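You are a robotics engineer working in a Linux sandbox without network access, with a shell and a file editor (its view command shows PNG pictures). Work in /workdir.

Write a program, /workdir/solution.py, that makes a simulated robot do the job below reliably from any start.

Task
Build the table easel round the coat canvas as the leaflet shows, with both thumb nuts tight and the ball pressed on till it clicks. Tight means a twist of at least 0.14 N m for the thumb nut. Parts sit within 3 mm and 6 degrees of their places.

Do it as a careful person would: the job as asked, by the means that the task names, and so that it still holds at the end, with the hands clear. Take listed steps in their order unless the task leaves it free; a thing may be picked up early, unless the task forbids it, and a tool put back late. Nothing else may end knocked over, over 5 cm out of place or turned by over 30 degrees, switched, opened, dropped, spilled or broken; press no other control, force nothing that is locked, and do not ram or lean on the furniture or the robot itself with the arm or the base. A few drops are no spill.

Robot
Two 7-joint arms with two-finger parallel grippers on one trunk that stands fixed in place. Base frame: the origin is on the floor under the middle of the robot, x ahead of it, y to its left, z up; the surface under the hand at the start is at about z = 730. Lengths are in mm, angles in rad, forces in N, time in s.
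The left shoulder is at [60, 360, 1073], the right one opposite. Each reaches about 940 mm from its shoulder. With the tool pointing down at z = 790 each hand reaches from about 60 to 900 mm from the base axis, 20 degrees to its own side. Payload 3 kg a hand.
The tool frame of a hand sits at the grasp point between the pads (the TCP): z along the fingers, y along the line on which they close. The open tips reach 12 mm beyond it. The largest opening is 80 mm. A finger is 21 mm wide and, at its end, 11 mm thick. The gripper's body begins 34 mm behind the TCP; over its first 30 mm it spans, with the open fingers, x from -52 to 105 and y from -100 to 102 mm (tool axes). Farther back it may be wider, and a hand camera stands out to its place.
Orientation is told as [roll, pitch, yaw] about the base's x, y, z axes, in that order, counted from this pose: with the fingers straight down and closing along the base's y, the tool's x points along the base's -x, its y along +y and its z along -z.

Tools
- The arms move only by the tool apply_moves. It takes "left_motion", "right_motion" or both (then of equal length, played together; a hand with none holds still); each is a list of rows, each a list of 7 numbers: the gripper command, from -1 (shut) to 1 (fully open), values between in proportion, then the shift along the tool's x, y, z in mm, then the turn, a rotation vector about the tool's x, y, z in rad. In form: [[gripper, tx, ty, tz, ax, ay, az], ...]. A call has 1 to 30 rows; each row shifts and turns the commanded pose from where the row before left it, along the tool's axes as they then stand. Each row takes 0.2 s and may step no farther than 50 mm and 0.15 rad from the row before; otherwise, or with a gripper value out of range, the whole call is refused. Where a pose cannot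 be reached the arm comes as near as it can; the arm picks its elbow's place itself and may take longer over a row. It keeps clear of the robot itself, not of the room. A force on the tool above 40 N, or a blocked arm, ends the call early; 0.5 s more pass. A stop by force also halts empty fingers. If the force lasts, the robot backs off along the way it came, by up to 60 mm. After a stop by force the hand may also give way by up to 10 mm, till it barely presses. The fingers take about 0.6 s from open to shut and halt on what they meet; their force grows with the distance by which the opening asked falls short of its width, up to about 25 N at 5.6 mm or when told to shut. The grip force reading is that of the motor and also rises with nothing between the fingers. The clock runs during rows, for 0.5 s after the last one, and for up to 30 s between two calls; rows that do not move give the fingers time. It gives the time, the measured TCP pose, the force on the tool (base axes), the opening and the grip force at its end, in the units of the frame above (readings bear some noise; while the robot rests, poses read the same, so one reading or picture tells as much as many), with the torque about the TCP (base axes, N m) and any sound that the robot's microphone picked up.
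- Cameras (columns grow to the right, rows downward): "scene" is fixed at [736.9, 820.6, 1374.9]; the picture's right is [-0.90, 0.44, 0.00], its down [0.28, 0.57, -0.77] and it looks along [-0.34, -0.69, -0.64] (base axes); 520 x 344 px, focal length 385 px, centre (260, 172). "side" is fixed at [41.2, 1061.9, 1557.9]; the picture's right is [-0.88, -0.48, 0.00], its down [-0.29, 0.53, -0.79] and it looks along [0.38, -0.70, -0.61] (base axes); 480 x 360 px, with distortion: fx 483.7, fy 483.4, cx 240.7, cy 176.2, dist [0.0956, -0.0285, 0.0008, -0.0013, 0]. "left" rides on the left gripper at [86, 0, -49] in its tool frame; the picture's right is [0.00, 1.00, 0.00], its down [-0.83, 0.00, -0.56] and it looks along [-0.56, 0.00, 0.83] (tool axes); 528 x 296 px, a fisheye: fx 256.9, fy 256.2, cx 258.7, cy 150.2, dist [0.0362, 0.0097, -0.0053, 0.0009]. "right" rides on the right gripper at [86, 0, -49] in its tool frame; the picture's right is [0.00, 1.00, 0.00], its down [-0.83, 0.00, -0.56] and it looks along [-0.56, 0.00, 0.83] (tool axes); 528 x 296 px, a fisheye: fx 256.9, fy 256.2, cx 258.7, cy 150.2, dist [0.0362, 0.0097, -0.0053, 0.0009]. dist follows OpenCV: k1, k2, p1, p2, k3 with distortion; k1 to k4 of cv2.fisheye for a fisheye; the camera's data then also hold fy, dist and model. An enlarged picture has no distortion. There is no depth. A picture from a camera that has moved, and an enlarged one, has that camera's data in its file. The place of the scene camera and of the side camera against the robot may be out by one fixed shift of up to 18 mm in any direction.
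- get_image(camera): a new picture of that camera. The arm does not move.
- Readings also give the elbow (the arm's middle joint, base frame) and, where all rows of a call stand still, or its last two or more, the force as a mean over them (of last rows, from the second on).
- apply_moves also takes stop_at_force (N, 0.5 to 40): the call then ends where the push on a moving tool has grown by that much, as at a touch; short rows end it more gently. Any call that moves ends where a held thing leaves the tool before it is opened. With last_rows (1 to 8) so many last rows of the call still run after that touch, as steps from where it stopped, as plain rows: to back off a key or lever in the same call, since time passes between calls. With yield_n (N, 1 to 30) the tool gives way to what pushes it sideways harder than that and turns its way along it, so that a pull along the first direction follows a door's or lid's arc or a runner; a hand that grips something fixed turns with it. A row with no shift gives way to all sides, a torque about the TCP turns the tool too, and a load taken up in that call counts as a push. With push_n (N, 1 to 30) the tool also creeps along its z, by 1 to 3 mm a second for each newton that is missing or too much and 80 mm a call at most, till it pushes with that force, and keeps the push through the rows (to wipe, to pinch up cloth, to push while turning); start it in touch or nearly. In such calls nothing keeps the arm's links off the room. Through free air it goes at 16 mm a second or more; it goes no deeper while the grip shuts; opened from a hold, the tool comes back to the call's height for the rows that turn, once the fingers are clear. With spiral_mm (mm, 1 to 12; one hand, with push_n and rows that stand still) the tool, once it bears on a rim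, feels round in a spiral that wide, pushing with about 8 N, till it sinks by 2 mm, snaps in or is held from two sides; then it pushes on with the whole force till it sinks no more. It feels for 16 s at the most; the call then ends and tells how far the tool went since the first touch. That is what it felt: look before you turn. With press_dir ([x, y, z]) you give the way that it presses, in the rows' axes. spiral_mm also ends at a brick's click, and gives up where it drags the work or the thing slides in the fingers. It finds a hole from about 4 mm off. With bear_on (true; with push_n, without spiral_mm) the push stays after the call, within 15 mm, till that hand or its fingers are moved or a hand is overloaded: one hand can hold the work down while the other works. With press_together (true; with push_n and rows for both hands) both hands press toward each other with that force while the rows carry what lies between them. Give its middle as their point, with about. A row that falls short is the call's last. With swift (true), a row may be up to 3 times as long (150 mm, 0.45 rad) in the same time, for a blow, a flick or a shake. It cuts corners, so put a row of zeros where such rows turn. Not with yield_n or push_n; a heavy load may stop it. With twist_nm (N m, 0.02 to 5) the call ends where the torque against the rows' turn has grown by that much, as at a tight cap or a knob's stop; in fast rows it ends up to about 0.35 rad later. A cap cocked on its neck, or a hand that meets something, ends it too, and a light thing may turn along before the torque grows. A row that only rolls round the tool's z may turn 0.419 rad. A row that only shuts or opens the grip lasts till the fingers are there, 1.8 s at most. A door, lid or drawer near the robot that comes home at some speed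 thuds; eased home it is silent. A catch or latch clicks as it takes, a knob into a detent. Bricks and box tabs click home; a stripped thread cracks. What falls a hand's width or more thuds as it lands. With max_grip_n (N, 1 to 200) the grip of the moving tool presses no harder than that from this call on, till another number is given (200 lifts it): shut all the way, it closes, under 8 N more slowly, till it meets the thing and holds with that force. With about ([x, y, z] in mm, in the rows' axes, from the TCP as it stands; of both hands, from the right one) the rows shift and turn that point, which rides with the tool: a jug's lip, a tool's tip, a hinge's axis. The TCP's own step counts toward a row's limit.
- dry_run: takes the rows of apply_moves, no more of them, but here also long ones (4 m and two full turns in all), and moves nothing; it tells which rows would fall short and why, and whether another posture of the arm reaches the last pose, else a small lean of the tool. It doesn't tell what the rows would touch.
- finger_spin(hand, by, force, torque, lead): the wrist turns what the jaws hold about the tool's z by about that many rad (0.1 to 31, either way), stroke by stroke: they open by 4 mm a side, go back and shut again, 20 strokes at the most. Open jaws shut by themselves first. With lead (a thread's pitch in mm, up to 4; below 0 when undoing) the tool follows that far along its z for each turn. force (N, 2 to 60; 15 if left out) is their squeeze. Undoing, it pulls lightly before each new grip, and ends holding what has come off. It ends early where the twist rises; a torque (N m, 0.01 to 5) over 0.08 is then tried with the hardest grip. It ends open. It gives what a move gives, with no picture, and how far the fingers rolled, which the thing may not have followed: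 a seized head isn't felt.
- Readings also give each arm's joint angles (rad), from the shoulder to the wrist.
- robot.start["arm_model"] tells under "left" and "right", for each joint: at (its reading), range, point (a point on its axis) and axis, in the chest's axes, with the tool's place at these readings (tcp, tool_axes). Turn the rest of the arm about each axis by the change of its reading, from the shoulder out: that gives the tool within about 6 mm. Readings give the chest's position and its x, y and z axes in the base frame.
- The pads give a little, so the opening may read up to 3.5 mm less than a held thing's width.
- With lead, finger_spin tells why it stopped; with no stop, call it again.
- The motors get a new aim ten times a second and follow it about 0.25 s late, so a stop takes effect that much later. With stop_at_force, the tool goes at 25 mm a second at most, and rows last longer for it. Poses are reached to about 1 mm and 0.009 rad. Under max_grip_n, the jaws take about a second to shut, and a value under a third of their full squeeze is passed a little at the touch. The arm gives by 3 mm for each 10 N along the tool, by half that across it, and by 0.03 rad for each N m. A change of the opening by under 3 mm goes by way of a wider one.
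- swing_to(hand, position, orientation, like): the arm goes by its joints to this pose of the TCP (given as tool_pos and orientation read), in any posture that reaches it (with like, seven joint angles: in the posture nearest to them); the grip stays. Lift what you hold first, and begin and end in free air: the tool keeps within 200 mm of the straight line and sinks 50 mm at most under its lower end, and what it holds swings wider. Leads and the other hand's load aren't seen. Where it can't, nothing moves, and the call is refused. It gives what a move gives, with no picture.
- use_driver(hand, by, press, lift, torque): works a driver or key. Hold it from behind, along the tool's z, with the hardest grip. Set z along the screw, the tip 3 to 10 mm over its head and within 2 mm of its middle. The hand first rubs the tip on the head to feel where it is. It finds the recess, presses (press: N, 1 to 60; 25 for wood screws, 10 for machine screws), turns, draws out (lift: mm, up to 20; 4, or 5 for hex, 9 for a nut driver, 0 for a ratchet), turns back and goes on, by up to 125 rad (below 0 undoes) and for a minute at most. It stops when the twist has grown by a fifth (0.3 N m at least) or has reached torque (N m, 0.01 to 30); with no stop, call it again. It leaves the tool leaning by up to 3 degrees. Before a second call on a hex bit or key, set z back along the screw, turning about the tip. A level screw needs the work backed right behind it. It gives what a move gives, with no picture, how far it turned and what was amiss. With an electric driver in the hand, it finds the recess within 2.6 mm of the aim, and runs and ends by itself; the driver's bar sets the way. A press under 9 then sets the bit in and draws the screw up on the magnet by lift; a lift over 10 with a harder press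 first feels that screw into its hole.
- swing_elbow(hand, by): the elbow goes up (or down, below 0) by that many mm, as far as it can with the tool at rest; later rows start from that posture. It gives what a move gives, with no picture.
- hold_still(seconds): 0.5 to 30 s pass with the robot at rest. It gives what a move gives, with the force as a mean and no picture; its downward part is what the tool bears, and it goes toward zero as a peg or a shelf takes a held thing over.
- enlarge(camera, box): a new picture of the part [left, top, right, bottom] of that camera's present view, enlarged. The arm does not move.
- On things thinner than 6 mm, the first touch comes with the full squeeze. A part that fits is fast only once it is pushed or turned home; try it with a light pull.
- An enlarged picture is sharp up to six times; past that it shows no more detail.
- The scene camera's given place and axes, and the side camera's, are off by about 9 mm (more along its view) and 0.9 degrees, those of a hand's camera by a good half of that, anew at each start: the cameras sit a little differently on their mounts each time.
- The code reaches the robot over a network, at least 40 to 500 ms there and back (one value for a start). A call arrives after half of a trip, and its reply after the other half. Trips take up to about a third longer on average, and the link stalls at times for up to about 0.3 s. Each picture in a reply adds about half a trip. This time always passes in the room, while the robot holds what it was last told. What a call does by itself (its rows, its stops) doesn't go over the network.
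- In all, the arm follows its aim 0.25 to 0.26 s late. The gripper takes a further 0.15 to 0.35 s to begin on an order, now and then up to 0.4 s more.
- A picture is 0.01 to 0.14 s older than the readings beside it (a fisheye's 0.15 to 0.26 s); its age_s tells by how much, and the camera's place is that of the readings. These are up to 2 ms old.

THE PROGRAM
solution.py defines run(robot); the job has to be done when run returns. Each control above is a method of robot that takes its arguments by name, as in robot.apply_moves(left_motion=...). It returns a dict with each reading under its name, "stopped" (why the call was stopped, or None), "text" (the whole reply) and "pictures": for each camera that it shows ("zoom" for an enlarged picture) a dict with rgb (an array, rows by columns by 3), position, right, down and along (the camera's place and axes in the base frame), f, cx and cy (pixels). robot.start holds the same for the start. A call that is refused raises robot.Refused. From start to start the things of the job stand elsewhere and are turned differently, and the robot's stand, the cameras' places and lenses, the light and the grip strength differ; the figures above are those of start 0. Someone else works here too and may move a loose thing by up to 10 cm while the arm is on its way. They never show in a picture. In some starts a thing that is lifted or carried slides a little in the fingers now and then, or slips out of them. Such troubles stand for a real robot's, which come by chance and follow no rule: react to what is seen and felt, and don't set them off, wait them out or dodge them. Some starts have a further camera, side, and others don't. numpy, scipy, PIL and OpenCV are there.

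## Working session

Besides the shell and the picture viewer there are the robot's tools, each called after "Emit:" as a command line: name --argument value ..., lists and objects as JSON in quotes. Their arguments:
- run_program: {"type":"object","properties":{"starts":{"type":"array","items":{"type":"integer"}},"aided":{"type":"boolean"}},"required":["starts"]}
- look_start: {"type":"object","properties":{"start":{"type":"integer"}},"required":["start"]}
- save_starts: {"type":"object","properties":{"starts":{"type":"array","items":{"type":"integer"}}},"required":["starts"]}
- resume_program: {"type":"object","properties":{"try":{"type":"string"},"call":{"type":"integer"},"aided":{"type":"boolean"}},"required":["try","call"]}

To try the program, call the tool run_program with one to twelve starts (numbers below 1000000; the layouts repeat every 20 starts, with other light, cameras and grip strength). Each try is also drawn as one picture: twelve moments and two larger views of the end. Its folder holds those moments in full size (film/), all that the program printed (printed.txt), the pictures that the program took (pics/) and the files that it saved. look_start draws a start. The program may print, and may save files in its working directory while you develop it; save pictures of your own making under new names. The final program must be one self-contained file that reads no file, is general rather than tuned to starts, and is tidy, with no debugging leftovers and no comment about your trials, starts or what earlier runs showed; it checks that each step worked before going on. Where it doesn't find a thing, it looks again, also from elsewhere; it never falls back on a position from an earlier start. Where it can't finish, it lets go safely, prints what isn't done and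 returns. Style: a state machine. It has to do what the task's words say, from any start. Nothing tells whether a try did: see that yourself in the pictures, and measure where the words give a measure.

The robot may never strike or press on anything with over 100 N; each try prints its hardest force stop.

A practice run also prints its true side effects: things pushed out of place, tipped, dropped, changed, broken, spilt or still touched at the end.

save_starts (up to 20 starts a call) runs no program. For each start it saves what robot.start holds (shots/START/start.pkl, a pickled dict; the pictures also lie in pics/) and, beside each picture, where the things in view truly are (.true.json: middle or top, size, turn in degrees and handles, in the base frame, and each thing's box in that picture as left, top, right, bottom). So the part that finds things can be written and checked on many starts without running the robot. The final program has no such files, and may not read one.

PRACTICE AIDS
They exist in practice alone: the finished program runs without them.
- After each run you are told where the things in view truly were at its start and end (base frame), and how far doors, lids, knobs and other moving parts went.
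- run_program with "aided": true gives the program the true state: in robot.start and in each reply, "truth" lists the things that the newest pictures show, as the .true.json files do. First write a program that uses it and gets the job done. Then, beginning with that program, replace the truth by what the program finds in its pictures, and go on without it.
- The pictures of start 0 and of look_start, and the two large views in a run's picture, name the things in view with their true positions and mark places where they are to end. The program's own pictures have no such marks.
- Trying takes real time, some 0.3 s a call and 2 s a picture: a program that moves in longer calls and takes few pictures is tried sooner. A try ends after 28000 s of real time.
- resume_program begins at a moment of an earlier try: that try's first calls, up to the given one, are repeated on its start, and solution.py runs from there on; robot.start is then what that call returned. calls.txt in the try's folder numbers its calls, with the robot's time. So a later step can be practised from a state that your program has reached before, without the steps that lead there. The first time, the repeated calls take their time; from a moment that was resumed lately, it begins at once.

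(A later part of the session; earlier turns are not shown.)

```bash
cd /workdir && wc -l src/*.py && cat src/a_geometry.py src/b_parts.py
```

```text
   233 src/a_geometry.py
   151 src/b_parts.py
   293 src/c_vision.py
   296 src/d_arms.py
   267 src/e_world.py
   312 src/f_search.py
   224 src/g_scout.py
   299 src/h_grips.py
   132 src/i_steps.py
   152 src/j_handling.py
   372 src/k_builder.py
  2731 total
import contextlib
import enum
import functools
import itertools
from collections import Counter, namedtuple

import cv2
import numpy as np
from scipy.linalg import block_diag
from scipy.spatial import ConvexHull, cKDTree
from scipy.spatial.transform import Rotation

# ---------------------------------------------------------------------------
# Poses (4 x 4 matrices, mm)
# ---------------------------------------------------------------------------

X, Y, Z = np.eye(3)
DEG = np.pi / 180


def unit(v):
    v = np.asarray(v, float)
    return v / np.maximum(np.linalg.norm(v, axis=-1, keepdims=True), 1e-12)


def rot(vector):
    return cv2.Rodrigues(np.asarray(vector, float))[0]


def rotvec(R):
    return Rotation.from_matrix(R[:3, :3]).as_rotvec()


def frame(p=(0, 0, 0), R=None):
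    T = np.eye(4)
    T[:3, 3] = p
    if R is not None:
        T[:3, :3] = R
    return T


def turn(vector):
    return frame(R=rot(vector))


def inv(T):
    return frame(-T[:3, :3].T @ T[:3, 3], T[:3, :3].T)


def apply(T, points):
    return np.asarray(points, float) @ T[:3, :3].T + T[:3, 3]


def shifted(T, offset):
    return frame(T[:3, 3] + offset, T[:3, :3])


def gap(A, B):
    """Distance and angle between two poses."""
    cosine = (np.trace(A[:3, :3].T @ B[:3, :3]) - 1) / 2
    return np.linalg.norm(A[:3, 3] - B[:3, 3]), np.arccos(np.clip(cosine, -1, 1))


def between(A, B, s):
    step = rotvec(A[:3, :3].T @ B[:3, :3])
    return frame(A[:3, 3] + s * (B[:3, 3] - A[:3, 3]), A[:3, :3] @ rot(s * step))


def swing(a, b):
    """The smallest rotation that takes direction a to direction b."""
    a, b = unit(a), unit(b)
    axis = np.cross(a, b)
    if np.linalg.norm(axis) < 1e-9:
        axis = np.cross(a, X if abs(a[0]) < 0.9 else Y)
    return rot(unit(axis) * np.arccos(np.clip(a @ b, -1, 1)))


def level(T):
    """The nearest pose whose z points straight up."""
    return frame(T[:3, 3], swing(T[:3, 2], Z) @ T[:3, :3])


def tool_frame(p, approach, closing):
    z = unit(approach)
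    y = unit(closing - z * (z @ closing))
    return frame(p, np.column_stack([np.cross(y, z), y, z]))


# ---------------------------------------------------------------------------
# Shapes: convex solids with the edges that show in a picture
# ---------------------------------------------------------------------------

class Shape:
    """A rigid thing, put together from blocks, turned pieces and hole rims."""

    def __init__(self, step=3.0):
        self.step = step
        self.solids = []
        self.planes = []
        self.lathes = []
        self.points = np.zeros((0, 3))
        self.tangents = np.zeros((0, 3))

    def solid(self, vertices):
        vertices = np.asarray(vertices, float)
        self.solids.append(vertices)
        self.planes.append(np.unique(ConvexHull(vertices).equations.round(5), axis=0))
        return self

    def line(self, a, b):
        a, b = np.array(a, float), np.array(b, float)
        n = int(max(3, np.linalg.norm(b - a) / self.step))
        s = np.linspace(0, 1, n + 2)[1:-1, None]
        self.points = np.vstack([self.points, a + s * (b - a)])
        self.tangents = np.vstack([self.tangents, np.tile(unit(b - a), (n, 1))])
        return self

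    def rectangle(self, x, y, z):
        """An axis-parallel rectangle: two of x, y and z are ranges."""
        c = list(itertools.product(*[np.atleast_1d(v) for v in (x, y, z)]))
        for i, j in ((0, 1), (1, 3), (3, 2), (2, 0)):
            self.line(c[i], c[j])
        return self

    def circle(self, centre, radius, axis=Z):
        a = np.linspace(0, 2 * np.pi, int(max(16, 7 * radius / self.step)), endpoint=False)
        ring = np.column_stack([np.cos(a), np.sin(a), 0 * a]) @ swing(Z, axis).T
        self.points = np.vstack([self.points, np.add(centre, radius * ring)])
        self.tangents = np.vstack([self.tangents, np.cross(axis, ring)])
        return self

    def block(self, x, y, z, edges='xyz', base=True):
        """A block with its edges along the named axes; base=False omits the lowest."""
        c = np.array(list(itertools.product(x, y, z)), float)
        for i, j in itertools.combinations(range(8), 2):
            along = np.flatnonzero(c[i] != c[j])
            if len(along) == 1 and 'xyz'[along[0]] in edges and (base or c[j, 2] != z[0]):
                self.line(c[i], c[j])
        return self.solid(c)

    def lathe(self, profile, at=(0, 0, 0), axis=Z):
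        """A convex turned piece; the profile lists (radius, height) from below."""
        profile = np.array(profile, float)
        T = frame(at, swing(Z, axis))
        self.lathes.append((profile, T))
        a = np.linspace(0, 2 * np.pi, 16, endpoint=False)
        rings = [np.column_stack([r * np.cos(a), r * np.sin(a), z + 0 * a]) for r, z in profile]
        return self.solid(apply(T, np.vstack(rings)))

    def add(self, other, T):
        """Take in another shape at a pose."""
        for vertices in other.solids:
            self.solid(apply(T, vertices))
        self.lathes += [(profile, T @ place) for profile, place in other.lathes]
        self.points = np.vstack([self.points, apply(T, other.points)])
        self.tangents = np.vstack([self.tangents, other.tangents @ T[:3, :3].T])
        return self

    def done(self, spacing=4.0):
        self.vertices = np.vstack(self.solids)
        low, high = self.vertices.min(0), self.vertices.max(0)
        self.centre = (low + high) / 2
        self.radius = np.linalg.norm(self.vertices - self.centre, axis=1).max()
        self.cloud = np.vstack([self._surface(v, spacing) for v in self.solids])
        return self

    @staticmethod
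    def _surface(vertices, spacing):
        """Points that cover a solid's surface."""
        found = []
        for a, b, c in vertices[ConvexHull(vertices).simplices]:
            n = int(np.ceil(max(np.linalg.norm(e) for e in (b - a, c - a, c - b)) / spacing * 1.5))
            u, v = np.triu_indices(n + 1)
            found.append(a + np.outer(u, b - a) / n + np.outer(n - v, c - a) / n)
        found = np.vstack(found)
        _, first = np.unique(np.round(found / spacing), axis=0, return_index=True)
        return np.vstack([vertices[::1 + len(vertices) // 40], found[first]])

    def blocks(self, eye, points, shrink=0.3):
        """Which sight lines from eye to the points pass through the shape."""
        hidden = np.zeros(len(points), bool)
        rays = points - eye
        for planes in self.planes:
            start = planes[:, :3] @ eye + planes[:, 3] + shrink
            rate = rays @ planes[:, :3].T
            rate[np.abs(rate) < 1e-9] = 1e-9
            t = -start / rate
            enter = np.where(rate < 0, t, 0).max(1)
            leave = np.where(rate > 0, t, 1).min(1)
            hidden |= enter < np.minimum(leave, 1)
        return hidden

    def _contour(self, profile, eye):
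        """Outline points and tangents of a turned piece, seen from eye."""
        r, z = profile.T
        bearing, reach = np.arctan2(eye[1], eye[0]), max(np.hypot(eye[0], eye[1]), 1e-6)
        normal = unit(np.column_stack([np.diff(z), -np.diff(r)]))
        limit = (r[:-1] - normal[:, 1] / normal[:, 0] * (eye[2] - z[:-1])) / reach
        half = np.arccos(np.clip(limit, -1, 1))
        points, tangents = [], []
        for i in np.flatnonzero(np.abs(limit) < 1):
            for a in (bearing - half[i], bearing + half[i]):
                ends = np.column_stack([r[i:i + 2] * np.cos(a), r[i:i + 2] * np.sin(a), z[i:i + 2]])
                n = int(max(1, np.linalg.norm(ends[1] - ends[0]) / self.step))
                points.append(ends[0] + np.outer((np.arange(n) + 0.5) / n, ends[1] - ends[0]))
                tangents.append(np.tile(unit(ends[1] - ends[0]), (n, 1)))
        half = np.r_[np.pi * (eye[2] < z[0]), half, np.pi * (eye[2] > z[-1])]
        for i in range(len(r)):
            n = int(abs(half[i + 1] - half[i]) * r[i] / self.step + 0.5)
            if n:
                a = half[i] + (half[i + 1] - half[i]) * (np.arange(n) + 0.5) / n
                a = np.r_[bearing - a, bearing + a]
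                points.append(np.column_stack([r[i] * np.cos(a), r[i] * np.sin(a), z[i] + 0 * a]))
                tangents.append(np.column_stack([-np.sin(a), np.cos(a), 0 * a]))
        if not points:
            return np.zeros((0, 3)), np.zeros((0, 3))
        return np.vstack(points), np.vstack(tangents)

    def edges(self, eye):
        """Points and tangents of all edges that are in sight from eye."""
        return self._edges(tuple(6 * np.round(eye / 6)))

    @functools.lru_cache(maxsize=256)
    def _edges(self, eye):
        eye = np.array(eye)
        points, tangents = [self.points], [self.tangents]
        for profile, T in self.lathes:
            p, t = self._contour(profile, apply(inv(T), eye))
            points.append(apply(T, p))
            tangents.append(t @ T[:3, :3].T)
        points, tangents = np.vstack(points), np.vstack(tangents)
        seen = ~self.blocks(eye, points)
        return points[seen], tangents[seen]
# ---------------------------------------------------------------------------
# The kit. Each part's axes are those of the built easel: x to its back, z up.
# ---------------------------------------------------------------------------

DECK = 36.0                                            # top of the box over the mat
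SOCKETS = frame((29.3, 0, 60.3), rot(8 * DEG * Y))     # between the two mouths; the easel leans back
POST_Y = 50.0
RING = (-49.8, -62.0)
CLIP_X, CLIP_Y = -56.5, (-6.0, 40.0)
SLOT_Z = (8.0, 31.0)
MAT_HALF, MAT_THICKNESS = np.array([170.0, 350.0]), 8.0
TABLE = np.array([(-210.0, -915.0), (490.0, 435.0)])   # its corners, from the middle of the mat
PAGE = turn(30 * DEG * Y)                              # how the leaflet leans
PEG_HOLE, SHOULDER, STUD_TOP = 35.7, 138.0, 166.0      # over an upright's foot
PEG_PIN = 17.5


def make_box():
    s = Shape(4.0).block((-77.5, 77.5), (-90, 90), (0, DECK), base=False)
    s.add(Shape(3.0).block((-16, 16), (-75, 75), (-25, 0), base=False), SOCKETS)
    s.step = 2.5
    s.rectangle(-77.5, (-29, 29), SLOT_Z)
    s.lathe([(21.2, DECK), (21.2, DECK + 6.5)], (*RING, 0))
    s.circle((*RING, DECK + 6.5), 17.3).circle((*RING, DECK + 6.5), 21.2)
    for y, side in itertools.product(CLIP_Y, (-1, 1)):
        across, (middle, inner, lip, outer) = (y - 4, y + 4), CLIP_X + side * np.array([0, 6, 8.5, 11.8])
        s.block((middle, outer), across, (DECK, DECK + 7), edges='')
        s.block((inner, outer), across, (DECK, DECK + 13), edges='')
        s.block((lip, outer), across, (DECK, DECK + 16), edges='').rectangle((lip, outer), across, DECK + 16)
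        for edge in across:
            s.line((outer, edge, DECK), (outer, edge, DECK + 16))
    return s.done()


def make_upright():
    s = Shape().block((-7, 7), (-7, 7), (1.5, SHOULDER), base=False)
    s.block((-5.5, 5.5), (-5.5, 5.5), (0, 1.5), edges='').rectangle((-5.5, 5.5), (-5.5, 5.5), 0)
    s.step = 1.5
    s.lathe([(2.55, SHOULDER), (2.55, STUD_TOP - 1), (1.6, STUD_TOP)])
    return s.circle((-7, 0, PEG_HOLE), 2.8, X).circle((7, 0, PEG_HOLE), 2.8, X).done()


def make_ledge():
    s = Shape().block((-38, 13), (-72, 72), (0, 12)).block((-38, -32.3), (-72, 72), (12, 16.7), base=False)
    s.block((-12.8, -8.5), (-38, 38), (12, 16.7), base=False)
    for y in (-POST_Y, POST_Y):
        s.rectangle((-7.5, 7.5), (y - 7.5, y + 7.5), 12)
    return s.done()


def make_rail():
    s = Shape().block((-13, 13), (-65, 65), (0, 18)).rectangle((-5.5, 5.5), (-9.5, 9.5), 18)
    return s.circle((0, -POST_Y, 18), 3.5).circle((0, POST_Y, 18), 3.5).done()


def make_mast():
    s = Shape().block((-5, 5), (-9, 9), (0, 88), edges='z').lathe([(3.5, 88), (3.5, 96.5), (2.2, 98)])
    return s.rectangle((-3.5, 3.5), (-7.5, 7.5), 0).rectangle((-4, 4), (-8, 8), 88).done()


def make_clamp():
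    s = Shape(2.0).block((-37, 11), (-22, 22), (0, 16)).block((-37, -33), (-22, 22), (-6, 0))
    return s.rectangle((-5.5, 5.5), (-9.5, 9.5), 16).done()


def make_drawer():
    s = Shape().block((0, 118.5), (-28, 28), (0, 3), edges='')
    for x, y in (((0, 6), (-28, 28)), ((113, 118.5), (-28, 28)), ((0, 118.5), (-28, -24)), ((0, 118.5), (24, 28))):
        s.block(x, y, (0, 22), edges='')
    s.rectangle((0, 118.5), (-28, 28), 0).rectangle((0, 118.5), (-28, 28), 22).rectangle((6, 113), (-24, 24), 22)
    for x, y in itertools.product((0, 118.5), (-28, 28)):
        s.line((x, y, 0), (x, y, 22))
    s.step = 1.5
    s.lathe([(3.3, 0), (3.3, 7)], (0, 0, 11), -X)
    return s.lathe([(5, 6.5), (6.1, 7.6), (6.1, 12.8), (4.8, 14)], (0, 0, 11), -X).done()


def make_peg():
    s = Shape(1.5).lathe([(1.5, 0), (2.6, 1.9), (2.6, PEG_PIN)])
    return s.lathe([(6, PEG_PIN), (6.35, PEG_PIN + 0.4), (6.35, 37.2), (4.8, 39)]).done()


def make_nut():
    s = Shape(1.5).lathe([(6.4, 0), (7, 0.6), (7, 3.8)]).lathe([(10.6, 3.8), (11.7, 4.9), (11.7, 12.9), (10.6, 14)])
    return s.circle((0, 0, 14), 3.3).circle((0, 0, 0), 3.3).done()


def make_ball():
    a = np.radians(np.arange(-56, 89, 16))
    s = Shape(1.5).lathe(np.column_stack([11.9 * np.cos(a), 11.8 + 11.9 * np.sin(a)]))
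    return s.lathe([(7.5, 0), (7.5, 3)]).circle((0, 0, 0), 3.7).done()


def make_pot():
    s = Shape(2.0).lathe([(16.5, 0), (17.05, 27.8)]).lathe([(17.4, 27.8), (17.4, 30)])
    return s.circle((0, 0, 30), 15.7).circle((0, 0, 30), 17.4).done()


def make_brush():
    s = Shape(2.0).lathe([(2.8, -60), (4.5, -42), (5, -25), (5, 20), (3.8, 40)], axis=Y)
    return s.lathe([(3.8, 40), (3.6, 48), (0.6, 60)], axis=Y).done()


def make_canvas():
    return Shape(5.0).block((-8, 8), (-50, 50), (0, 150)).done()


def make_mat():
    """The work mat with its grey rests; the origin is the middle of its top."""
    (x, y), s = MAT_HALF, Shape(8.0)
    s.rectangle((-x, x), (-y, y), 0)
    for side in (-1, 1):
        s.block((-x, x), (side * y - side, side * y), (-MAT_THICKNESS, 0), edges='')
        s.block((side * x - side, side * x), (-y, y), (-MAT_THICKNESS, 0), edges='')
    s.step = 4.0
    s.block((-16, 6), (-313, -229), (0, 20), base=False)
    for y in (-140, -170):
        s.block((101, 137), (y - 4, y + 4), (0, 7), base=False)
    for x in (117.5, 142.5):
        s.block((x - 4, x + 4), (-310, -240), (0, 16), base=False)
    for x, y in (*itertools.product((-125, -73), (202, 290)), (135, 210), (135, 270), (53, -205), (53, -251)):
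        s.block((x - 12, x + 12), (y - 4, y + 4), (0, 8), edges='')
    for x, y in itertools.product((43.5, 62.5), (-205, -251)):
        s.block((x - 2.5, x + 2.5), (y - 4, y + 4), (8, 15), edges='')
    return s.lathe([(3, 0), (3, 8)], (-74, -299, 0)).done()


def make_leaflet():
    """The leaflet on its stand; the origin is on the table, under the middle of its lower edge."""
    page = Shape(10.0).block((0, 4), (-210, 210), (6, 306), edges='').rectangle(0, (-210, 210), (6, 306))
    for z in (14.5, 102, 189, 276.5):
        page.line((0, -201, z), (0, 201, z))
    for y, z in ((-201.5, 14.5), (-121, 102), (-40.3, 14.5), (40.3, 102), (121, 14.5), (201.5, 14.5)):
        page.line((0, y, z), (0, y, 276.5))
    page.step = 3.0
    page.rectangle(0, (-158, -83), (23, 85))
    return Shape().add(page, PAGE).block((0, 190), (-210, 210), (0, 4), edges='').done(9.0)


def make_room():
    """The walls and the shelf round the table, in the mat's axes."""
    s = Shape().block((TABLE[1][0], TABLE[1][0] + 1), (TABLE[0][1], TABLE[1][1]), (0, 700), edges='')
    s.block((-400, TABLE[1][0]), (TABLE[0][1] - 1, TABLE[0][1]), (0, 700), edges='')
    return s.block((80, TABLE[1][0]), (TABLE[1][1] + 10, TABLE[1][1] + 200), (0, 700), edges='').done(30.0)


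SHAPES = {'mat': make_mat(), 'leaflet': make_leaflet(), 'room': make_room(),
          'box': make_box(), 'upright': make_upright(), 'ledge': make_ledge(), 'rail': make_rail(),
          'mast': make_mast(), 'clamp': make_clamp(), 'drawer': make_drawer(), 'peg': make_peg(),
          'nut': make_nut(), 'ball': make_ball(), 'pot': make_pot(), 'brush': make_brush(),
          'canvas': make_canvas()}
```

```bash
cd /workdir && cat src/d_arms.py src/e_world.py
```

```text
# ---------------------------------------------------------------------------
# The arms: their reach, their outline, and their commands
# ---------------------------------------------------------------------------

SIDES = ('left', 'right')
TOOL_DOWN = np.diag([-1.0, 1.0, -1.0])
MOUNT = frame((86.2, 0, -48.6), tool_frame((0, 0, 0), (-0.5636, 0, 0.8260), (-0.8260, 0, -0.5636))[:3, :3])
LENS = (257.0, np.array([258.7, 150.2]), np.array([528, 296]))    # focal length, centre, size
FINGER_TIP, FINGER_HALF = 12.0, 10.5


class Trouble(Exception):
    """A step did not work out."""


class Refusal(Trouble):
    """The robot would not carry out a command."""


@functools.lru_cache(maxsize=None)
def hand_boxes(opening):
    """The hand as boxes in tool axes: middles and half sizes. The first eight are the fingers."""
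    spans = [((-FINGER_HALF, FINGER_HALF), sorted((side * (opening / 2 + inner), side * (opening / 2 + outer))), z)
             for side in (-1, 1)
             for inner, outer, z in ((0, 11, (0, FINGER_TIP)), (0, 14, (-9, 0)), (3, 19, (-20, -9)),
                                     (5, 25, (-36, -20)))]
    spans += [((-32, 30.5), (-101, 102), (-112, -34)), ((-44, 44), (-92, 92), (-152, -110)),     # body and wrist
              ((-52, -30), (-18, 18), (-83, -45)), ((-39, -30), (-27, 27), (-83, -45))]
    spans += [(x, (-half, half), z) for x, half, z in (                                           # the camera
        ((30, 40), 6, (-100, -70)), ((30, 45), 11, (-112, -81)), ((40, 62), 6, (-93, -76)), ((62, 80), 11, (-88, -68)),
        ((84, 97), 14, (-84, -50)), ((73, 103), 14, (-82, -59)), ((74, 109), 14, (-76, -67)))]
    spans = np.array(spans, float)
    return spans.mean(2), (spans[..., 1] - spans[..., 0]) / 2


def box_corners(middles, halves):
    signs = np.array(list(itertools.product((-1, 1), repeat=3)))
    return middles[:, None] + signs * halves[:, None]


def box_distance(points, middles, halves):
    """Each point's distance from the nearest of the boxes; below 0 inside."""
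    points, middles, halves = (np.asarray(a.T, np.float32, 'C') for a in (points, middles, halves))
    out = np.abs(points[:, None] - middles[..., None]) - halves[..., None]
    return (np.sqrt((np.maximum(out, 0) ** 2).sum(0)) + np.minimum(out.max(0), 0)).min(0)


@functools.lru_cache(maxsize=None)
def hand_shape(opening):
    shape = Shape()
    for corners in box_corners(*hand_boxes(opening)):
        shape.solid(corners)
    return shape.done(spacing=7.0)


@functools.lru_cache(maxsize=None)
def finger_shape(opening):
    """The fingers, a little enlarged, as they screen the hand's own camera."""
    shape = Shape()
    middles, halves = hand_boxes(opening)
    for corners in box_corners(middles[:8], halves[:8] + (0, 1, 0)):
        shape.solid(corners)
    return shape.done(spacing=30.0)


class Chain:
    """One arm's joints, for many postures at a time."""

    def __init__(self, model, chest):
        self.at = np.array(model['at'])
        self.low, self.high = np.array(model['range']).T
        self.points = apply(chest, model['point'])
        self.axes = unit(model['axis']) @ chest[:3, :3].T
        self.tool = chest @ frame(model['tcp'], np.array(model['tool_axes']).T)
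        self.skews = np.array([np.cross(np.eye(3), a) for a in self.axes])

    def forward(self, q):
        """Tool poses, and the points and axes of the joints."""
        q = np.atleast_2d(q) - self.at
        R, t = np.tile(np.eye(3), (len(q), 1, 1)), np.zeros((len(q), 3))
        points, axes = [], []
        for angle, point, axis, K in zip(q.T, self.points, self.axes, self.skews):
            points.append(R @ point + t)
            axes.append(R @ axis)
            R = R @ (np.eye(3) + np.sin(angle)[:, None, None] * K
                     + (1 - np.cos(angle))[:, None, None] * (K @ K))
            t = points[-1] - R @ point
        T = np.tile(np.eye(4), (len(q), 1, 1))
        T[:, :3, :3], T[:, :3, 3] = R @ self.tool[:3, :3], R @ self.tool[:3, 3] + t
        return T, np.stack(points, 1), np.stack(axes, 1)

    def _guess(self, targets):
        """An elbow-up posture that faces each target, with the hand rolled to suit."""
        q = np.tile([0, 0.1, 0, 1.9, 0, 1.1, -0.8], (len(targets), 1))
        out = targets[:, :3, 3] - 200 * targets[:, :3, 2] - self.points[0]
        q[:, 0] = np.arctan2(out[:, 1], out[:, 0]) * np.sign(self.axes[0, 2])
        T, _, axes = self.forward(q)
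        D = T[:, :3, :3].transpose(0, 2, 1) @ targets[:, :3, :3]
        roll = np.arctan2(D[:, 1, 0] - D[:, 0, 1], D[:, 0, 0] + D[:, 1, 1])
        q[:, 6] += roll * np.sign((axes[:, 6] * T[:, :3, 2]).sum(1))
        q[:, 6] = (q[:, 6] + np.pi) % (2 * np.pi) - np.pi
        return q

    def solve(self, targets, start=None):
        """Joint angles for the poses, and how much strain each means (inf: out of reach)."""
        targets = np.reshape(targets, (-1, 4, 4))
        q = self._guess(targets) if start is None else np.array(np.broadcast_to(start, (len(targets), 7)))
        middle, half = (self.high + self.low) / 2, (self.high - self.low) / 2
        for i in range(40):
            q = np.clip(q, self.low + 0.03, self.high - 0.03)
            T, points, axes = self.forward(q)
            error = np.hstack([(targets[:, :3, 3] - T[:, :3, 3]) / 300, Rotation.from_matrix(
                targets[:, :3, :3] @ T[:, :3, :3].transpose(0, 2, 1)).as_rotvec()])
            size = np.linalg.norm(error, axis=1)
            if i == 39 or (i > 15 and size.max() < 1e-3):
                break
            J = np.concatenate([np.cross(axes, T[:, None, :3, 3] - points) / 300, axes], 2)
            pull = -(0.15 * q * [0, 0, 1, 0, 0.15, 0, 0] + 0.3 * ((q - middle) / half) ** 15) * (i < 28)
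            wanted = error / np.maximum(1, size / 0.4)[:, None] - np.einsum('nji,nj->ni', J, pull)
            damped = J.transpose(0, 2, 1) @ J + 0.002 * np.eye(6)
            q = q + pull + (J @ np.linalg.solve(damped, wanted[..., None]))[..., 0]
        room = np.minimum(q - self.low, self.high - q)
        strain = ((np.maximum(0, 1 - room / 0.35) ** 2).sum(1) * 3 + 0.25 * q[:, 2] ** 2 + 0.08 * q[:, 4] ** 2
                  + 6 * np.maximum(0, 0.95 - q[:, 3]) ** 2 + 2 * np.maximum(0, 0.35 - q[:, 5]) ** 2)
        return q, np.where(size < 2e-3, strain, np.inf)

    def pieces(self, q):
        """The arm up to the hand as rods: their ends and radii."""
        T, points, _ = self.forward(q)
        shoulder, bend, elbow, wrist, last = points[0, [1, 2, 3, 4, 6]]
        back = T[0, :3, 2]
        return [(shoulder, bend, 75), (elbow, wrist, 62), (wrist, last - 112 * back, 52),
                (last - 112 * back, last - 45 * back, 47)]

    def links(self, q):
        """Balls that cover those rods: middles and radii."""
        pieces = list(zip(self.pieces(q), (5, 10, 4, 4)))
        return (np.vstack([np.linspace(a, b, n) for (a, b, _), n in pieces]),
                np.concatenate([np.full(n, r) for (_, _, r), n in pieces]))


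class Arm:
    """One arm with its gripper and camera."""

    def __init__(self, rig, side):
        self.rig, self.side = rig, side
        self.outward = Y if side == 'left' else -Y
        self.chain = Chain(rig.start['arm_model'][side],
                           frame(rig.start['chest position'], np.array(rig.start['chest axes']).T))
        self.camera = Camera()
        self.held, self.grasp = None, None    # the part in the fingers, and the tool's pose in its axes
        self.width = 0.0                      # of the part, where it is held
        self.read(rig.start)
        self.aim = self.pose                  # the commanded pose
        self.grip = 1.0

    def read(self, reply):
        R = Rotation.from_euler('xyz', reply[self.side + '_orientation']).as_matrix() @ TOOL_DOWN
        self.pose = frame(reply[self.side + '_tool_pos'], R)
        self.q = np.array(reply[self.side + '_joint angles'])
        self.force = np.array(reply[self.side + '_ft_force'])
        self.opening = reply[self.side + '_opening']
        if self.held:
            self.held.pose = self.pose @ inv(self.grasp)

    def rows(self, poses, pace):
        rows, last = [], self.aim
        for pose in poses:
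            distance, angle = gap(last, pose)
            n, first = int(np.ceil(max(distance / pace, angle / min(0.008 * pace, 0.14), 1e-6))), last
            for i in range(n):
                following = between(first, pose, (i + 1) / n)
                step, last = inv(last) @ following, following
                rows.append([self.grip, *map(float, step[:3, 3]), *map(float, rotvec(step))])
        return rows

    def send(self, rows, **options):
        """Play rows, and keep track of the commanded pose."""
        reply = self.rig.call('apply_moves', **{self.side + '_motion': rows}, **options)
        start, stopped = self.aim, reply['stopped']
        for row in rows:
            self.aim = self.aim @ frame(row[1:4], rot(row[4:]))
        if stopped and "row's line" in stopped:
            line = self.aim[:3, 3] - start[:3, 3]
            self.aim = between(start, self.aim, (self.pose[:3, 3] - start[:3, 3]) @ line / (line @ line + 1e-9))
        elif stopped:
            self.aim = self.pose
        self.check_hold()
        return reply

    def follow(self, poses, pace, **options):
        """Play poses one after the other; gives why the arm stopped early, or None."""
        rows = self.rows(poses, pace)
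        for i in range(0, len(rows), 30):
            stopped = self.send(rows[i:i + 30], **options)['stopped']
            if stopped:
                return stopped
        return None

    def move(self, *poses, pace=8.0):
        """Go along straight lines through free air."""
        stopped = self.follow(poses, pace)
        distance, angle = gap(self.pose, self.aim)
        if stopped or distance > 8 or angle > 0.05:
            self.aim = self.pose
            raise Trouble(f'the {self.side} arm did not get there: {stopped or "it fell short"}')

    def feel(self, pose, force, pace=5.0):
        """Go slowly and straight to a pose; tells whether a push of that force ended it first."""
        return bool(self.follow([pose], pace, stop_at_force=force))

    def trim(self):
        """Take some of the miss of a free move for a lasting one, which the next moves make up for."""
        self.aim = between(self.aim, self.pose, 0.35)

    def spin(self, angle, twist, lead):
        """Turn what is between the fingers stroke by stroke; they end open."""
        reply = self.rig.call('finger_spin', hand=self.side, by=angle, force=15.0, torque=twist, lead=lead)
        self.aim, self.grip = self.pose, self.opening / 40 - 1
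        return reply

    def swing(self, pose, posture):
        """Go through free air by the joints, so that the elbow ends where it is meant to."""
        angles = Rotation.from_matrix(pose[:3, :3] @ TOOL_DOWN).as_euler('xyz')
        reply = self.rig.call('swing_to', hand=self.side, position=pose[:3, 3].tolist(),
                              orientation=angles.tolist(), like=posture.tolist())
        self.aim = pose
        if reply['stopped'] or gap(self.pose, pose)[0] > 6:
            self.aim = self.pose
            self.check_hold()
            raise Trouble(f'the {self.side} arm was stopped: {reply["stopped"]}')
        self.check_hold()

    def check_hold(self):
        if self.held and self.opening < self.width - 7:
            kind, self.held = self.held.kind, None
            raise Trouble(f'the {kind} slipped out of the fingers')

    def set_opening(self, width, **options):
        self.grip = float(np.clip(width / 40 - 1, -1, 1))
        self.send([[self.grip, 0, 0, 0, 0, 0, 0]], **options)

    def outline(self):
        """The hand and the arm, as they screen the other hand's camera."""
        rods, ball = Shape(), unit([v for v in itertools.product((-1, 0, 1), repeat=3) if any(v)])
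        for a, b, radius in self.chain.pieces(self.q):
            rods.solid(np.vstack([a + radius * ball, b + radius * ball]))
        return [(hand_shape(round(self.opening)), self.pose), (rods.done(300.0), np.eye(4))]

    def picture(self, point, size):
        """An enlarged picture of about size mm round a point."""
        self.rig.come_to_rest()
        focal, centre, frame_size = LENS
        q = apply(inv(self.pose @ MOUNT @ self.camera.offset), point)
        off = max(np.hypot(q[0], q[1]), 1e-6)
        angle = np.arctan2(off, q[2])
        middle = centre + focal * angle * (1 + 0.036 * angle ** 2) * q[:2] / off
        half = float(np.clip(focal * np.arctan(size / 2 / np.linalg.norm(q)), 30, 147))
        middle = np.clip(middle, half, frame_size - half)
        box = [int(v) for v in (*(middle - half), *(middle + half))]
        picture = self.rig.robot.enlarge(camera=self.side, box=box)['pictures']['zoom']
        view = View(picture, self.camera)
        self.pose = view.given @ inv(MOUNT)
        if self.held:
            self.held.pose = self.pose @ inv(self.grasp)
        view.screens = [(finger_shape(round(self.opening)), self.pose), *self.rig.other(self).outline()]
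        return view


class Rig:
    """Both arms, kept up to date with each reply of the robot."""

    def __init__(self, robot):
        self.robot, self.start = robot, robot.start
        self.arms = [Arm(self, side) for side in SIDES]
        self.resting = True
        self.heard = ''                       # all that the robot has told since this was last cleared

    def other(self, arm):
        return self.arms[arm is self.arms[0]]

    def call(self, tool, **arguments):
        try:
            reply = getattr(self.robot, tool)(**arguments)
        except self.robot.Refused as refusal:
            raise Refusal(f'{tool} was refused: {refusal}') from None
        for arm in self.arms:
            arm.read(reply)
        self.resting = tool == 'hold_still'
        self.heard += reply['text']
        return reply

    def come_to_rest(self):
        """Pictures are older than their readings, so the arms must have stood for a moment."""
        if not self.resting:
            self.call('hold_still', seconds=0.6)
# ---------------------------------------------------------------------------
# What stands where, and how an arm gets about between it
# ---------------------------------------------------------------------------

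TABLE_HEIGHT = 730.0
FAR = 40.0                 # clearances are not told apart beyond this
ALOOF = 80.0               # the further room that an arm is left for fine work
HAND_BALLS = [(0, -60, -75), (0, 60, -75), (70, 0, -70), (0, 0, -25)]


class Thing:
    """Something in the room, with its best known pose."""

    def __init__(self, kind, pose):
        self.kind, self.pose = kind, pose
        self.built_in = kind in ('mat', 'room', 'leaflet', 'box')

    @property
    def shape(self):
        return SHAPES[self.kind]

    @property
    def centre(self):
        return apply(self.pose, self.shape.centre)


class World:
    """The table with all that has been found on it."""

    def __init__(self):
        self.things = []
        self.mat = None

    def floor(self, points):
        """The height of the mat or the table under the points."""
        points = np.asarray(points, float)
        if not self.mat:
            return np.full(points.shape[:-1], TABLE_HEIGHT + MAT_THICKNESS)
        off_mat = (np.abs(apply(inv(self.mat.pose), points)[..., :2]) > MAT_HALF).any(-1)
        return self.mat.pose[2, 3] - MAT_THICKNESS * off_mat

    def lift(self, shape, pose):
        """How high a thing is over the mat or the table."""
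        points = apply(pose, shape.cloud)
        return (points[:, 2] - self.floor(points)).min()

    def on_table(self, points):
        local = apply(inv(self.mat.pose), points)[..., :2]
        return ((local > TABLE[0] + 2) & (local < TABLE[1] - 2)).all(-1)

    def add(self, kind, pose):
        self.things.append(Thing(kind, pose))
        return self.things[-1]

    def loose(self):
        return [thing for thing in self.things if not thing.built_in]

    def solids(self, *but):
        return [(thing.shape, thing.pose) for thing in self.things if thing not in but]

    def standing(self):
        return [thing for thing in self.things if thing.kind not in ('mat', 'room')]

    def screens(self, *but):
        """The solids that hide or explain parts of a picture."""
        return [(thing.shape, thing.pose) for thing in self.standing() if thing not in but]


class Space:
    """What one arm has to keep clear of: the things and the other arm.

    If poses ahead of the other arm are given, it is left a wide berth there: close by, its moves are less true.
    """

    def __init__(self, world, arm, but=(), ahead=(), alone=False, around=None):
        self.world, self.arm = world, arm
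        other = arm.rig.other(arm)
        solids = world.solids(arm.held, *but)
        self.balls, self.radii = np.zeros((0, 3)), np.zeros(0)
        if not alone:
            solids += [(hand_shape(round(other.opening)), pose) for pose in (other.pose, *ahead)]
            postures = [other.q, *(other.chain.solve(np.array(ahead), other.q)[0] if ahead else ())]
            balls = [*map(other.chain.links, postures), *[(apply(T, HAND_BALLS), np.full(4, 50.0)) for T in ahead]]
            self.balls, self.radii = map(np.concatenate, zip(*balls))
            self.radii = self.radii + ALOOF * bool(ahead)
        self.cloud = np.vstack([np.zeros((1, 3))] + [apply(T, shape.cloud) for shape, T in solids])
        self.tree = cKDTree(self.cloud, balanced_tree=False)
        if around:
            self.cloud = self.cloud[np.linalg.norm(self.cloud - around[0], axis=1) < around[1]]

    def height(self, poses, opening):
        """How far the hand's lowest point is over the table, for one pose or many."""
        corners = box_corners(*hand_boxes(round(opening))).reshape(-1, 3)
        corners = corners @ np.swapaxes(poses[..., :3, :3], -1, -2) + poses[..., None, :3, 3]
        return (corners[..., 2] - self.world.floor(corners)).min(-1)

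    def hand(self, pose, opening, far=FAR):
        """The hand's distance from all but the table."""
        boxes, back = hand_boxes(round(opening)), inv(pose)
        x, y, z = near = (back[:3, :3] @ self.cloud.T + back[:3, 3:]).astype(np.float32)
        slab = (np.abs(x) < 44 + far) & (np.abs(y) < 102 + far) | (np.abs(x - 29) < 81 + far) & (np.abs(y) < 18 + far)
        fingers = (np.abs(x) < FINGER_HALF + far) & (np.abs(y) < opening / 2 + 25 + far) & (z < FINGER_TIP + far)
        near = near[:, (z > -152 - far) & (slab & (z < far - 35) | fingers)]
        return min(box_distance(near.T, *boxes).min(initial=far),
                   (box_distance(apply(back, self.balls), *boxes) - self.radii).min(initial=far))

    def load(self, shape, pose):
        """A carried part's distance from other things, and its height over the table."""
        points = apply(pose, shape.cloud[::1 + len(shape.cloud) // 250])
        distance = min(self.tree.query(points, distance_upper_bound=FAR)[0].min(), FAR)
        return distance, (points[:, 2] - self.world.floor(points)).min()

    def links(self, q, arm):
        """An arm's distance from everything."""
        balls, radii = arm.chain.links(q)
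        apart = np.linalg.norm(balls[:, None] - self.balls, axis=2) - radii[:, None] - self.radii
        return min((self.tree.query(balls, distance_upper_bound=120)[0] - radii).min(), apart.min(initial=FAR),
                   (balls[:, 2] - radii - self.world.floor(balls)).min())

    def room(self, pose, q):
        """Distance from things and height over the table, of the arm as it is loaded now."""
        arm = self.arm
        room = np.array([min(self.hand(pose, arm.opening), self.links(q, arm)), self.height(pose, arm.opening)])
        if arm.held:
            room = np.minimum(room, self.load(arm.held.shape, pose @ inv(arm.grasp)))
        return room


def joint_path(arm, postures):
    """Tool poses and postures, close together, along straight moves of the joints."""
    chain, steps = arm.chain, [postures[0]]
    for a, b in zip(postures, postures[1:]):
        probe = chain.forward(np.linspace(a, b, 9))[0]
        size = max(max(d / 38, angle / 0.125) for d, angle in map(gap, probe, probe[1:]))
        steps += list(np.linspace(a, b, int(8 * size) + 2)[1:])
    return chain.forward(np.array(steps))[0], steps


def legs(arm, a, b):
    """Postures from a on to b, between which the tool's way is nearly straight."""
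    points = arm.chain.forward(np.linspace(a, b, 9))[0][:, :3, 3]
    bulge = np.linalg.norm(points - np.linspace(points[0], points[-1], 9), axis=1).max()
    if bulge < 110 and points[:, 2].min() > points[[0, -1], 2].min() - 25:
        return [b]
    return legs(arm, a, (a + b) / 2) + legs(arm, (a + b) / 2, b)


def routes(arm, goal):
    """Lists of poses to go by on the way to goal, the plainest first."""
    start, shoulder = arm.pose, arm.chain.points[1]
    yield []

    def raised(pose, height, inward=0.0):
        offset = inward * unit((shoulder - pose[:3, 3]) * (1, 1, 0))
        return shifted(pose, offset + max(height - pose[2, 3], 0) * Z)

    low, high = sorted((start[2, 3], goal[2, 3]))
    heights = sorted({high, high + 50, *(h for h in (900, 980, 1060, 1130, 1200) if h > high + 80)})
    for height in heights:
        yield [raised(start, height), raised(goal, height)]
        for inward in (90, 200):
            yield [raised(start, height, inward), raised(goal, height, inward)]
    for height, back in itertools.product(heights[1:], (60, 130)):
        out, into = start @ frame(-back * Z), goal @ frame(-back * Z)
        yield [out, raised(out, height, back), raised(into, height, back), into]
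    rest = rest_pose(arm)
    for lift in (0, 60, 140):
        yield [shifted(start, lift * Z), rest, shifted(goal, lift * Z)]


def rest_pose(arm):
    return frame((340, 0, TABLE_HEIGHT + 420) + 450 * arm.outward, TOOL_DOWN)


def plan_travel(world, arm, goal):
    """The postures to go by on a clear way to goal, or None."""
    space = Space(world, arm)
    (last,), (strain,) = arm.chain.solve(goal)
    if np.isinf(strain):
        return None
    ends = [(pose, space.room(pose, q)) for pose, q in ((arm.pose, arm.q), (goal, last))]

    def clear(pose, q, wanted):
        for end, room in ends:
            distance, angle = gap(end, pose)
            wanted = np.minimum(wanted, room - 2 + 0.2 * max(distance - 20, 0))
        return (space.room(pose, q) >= wanted).all()

    for wanted in ((30, 65), (14, 45)):
        for route in routes(arm, goal):
            postures = [arm.q, last]
            if route:
                starts = [arm.q if 2 * i < len(route) else last for i in range(len(route))]
                between_them, strains = arm.chain.solve(np.array(route), np.array(starts))
                if strains.max() > strain + 3:
                    continue
                postures = [arm.q, *between_them, last]
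            poses, steps = joint_path(arm, postures)
            order = np.argsort(np.arange(len(poses)) % 4, kind='stable')
            if all(clear(poses[i], steps[i], np.array(wanted)) for i in order):
                return [q for a, b in zip(postures, postures[1:]) for q in legs(arm, a, b)]
    return None


def travel(world, arm, goal, way=None):
    """Take the hand to a pose through free air."""
    distance, angle = gap(arm.pose, goal)
    if distance < 2 and angle < 0.015:
        return
    way = way or plan_travel(world, arm, goal)
    if not way:
        raise Trouble(f'the {arm.side} arm finds no clear way')
    for posture in way[:-1]:
        if np.abs(posture - arm.q).max() > 0.05:
            arm.swing(arm.chain.forward(posture)[0][0], posture)
    arm.swing(goal, way[-1])


def try_travel(world, arm, goal):
    """Tells whether there was a clear way to a pose, and the robot took it."""
    way = plan_travel(world, arm, goal)
    try:
        if way:
            travel(world, arm, goal, way)
    except Refusal:
        return False
    return bool(way)


def park(world, arm):
    travel(world, arm, rest_pose(arm))


@functools.lru_cache(maxsize=None)
def view_stations(elevations):
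    """Camera poses at unit distance that look at the origin."""
    stations = []
    for elevation, azimuth, roll in itertools.product(elevations, range(0, 360, 24), (-35, 0, 35)):
        a, e = azimuth * DEG, elevation * DEG
        along = np.array([np.cos(a) * np.cos(e), np.sin(a) * np.cos(e), -np.sin(e)])
        aside = np.clip((elevation - 56) * 0.4, -5, 12) * DEG
        stations.append(tool_frame(-along, along, Z) @ turn(roll * DEG * Z) @ turn(-aside * X))
    return np.array(stations)


def go_and_see(world, arm, points, distance, dislike, but=(), ahead=(), elevations=(84, 68, 54, 41, 29)):
    """Take the hand's camera to where it sees the points well; tells whether it got there.

    dislike gives a cost for each direction from the points to the camera.
    """
    middle, stations = points.mean(0), view_stations(elevations)
    space, screens = Space(world, arm, ahead=ahead), [*world.solids(*but), *arm.rig.other(arm).outline()]
    good = []
    for stretch in (1.0, 1.4, 1.9, 2.5):
        if len(good) > 3 and 1.2 * (stretch - 1) > sorted(good, key=lambda entry: entry[0])[1][0] - 0.2:
            break
        cameras = stations.copy()
        cameras[:, :3, 3] = middle + distance * stretch * stations[:, :3, 3]
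        poses = cameras @ inv(MOUNT @ arm.camera.offset)
        postures, strains = arm.chain.solve(poses)
        costs = strains + dislike(stations[:, :3, 3]) + 1.2 * (stretch - 1) + 0.12 * np.abs(postures - arm.q).max(1)
        for i in np.argsort(costs):
            if np.isinf(costs[i]) or (len(good) > 5 and costs[i] > sorted(cost for cost, _ in good)[3]):
                break
            if (space.room(poses[i], postures[i]) > (28, 55)).all():
                good.append((costs[i] + 6 * screened(cameras[i, :3, 3], points, screens).mean(), poses[i]))
    return any(try_travel(world, arm, pose) for _, pose in sorted(good, key=lambda entry: entry[0])[:10])
```

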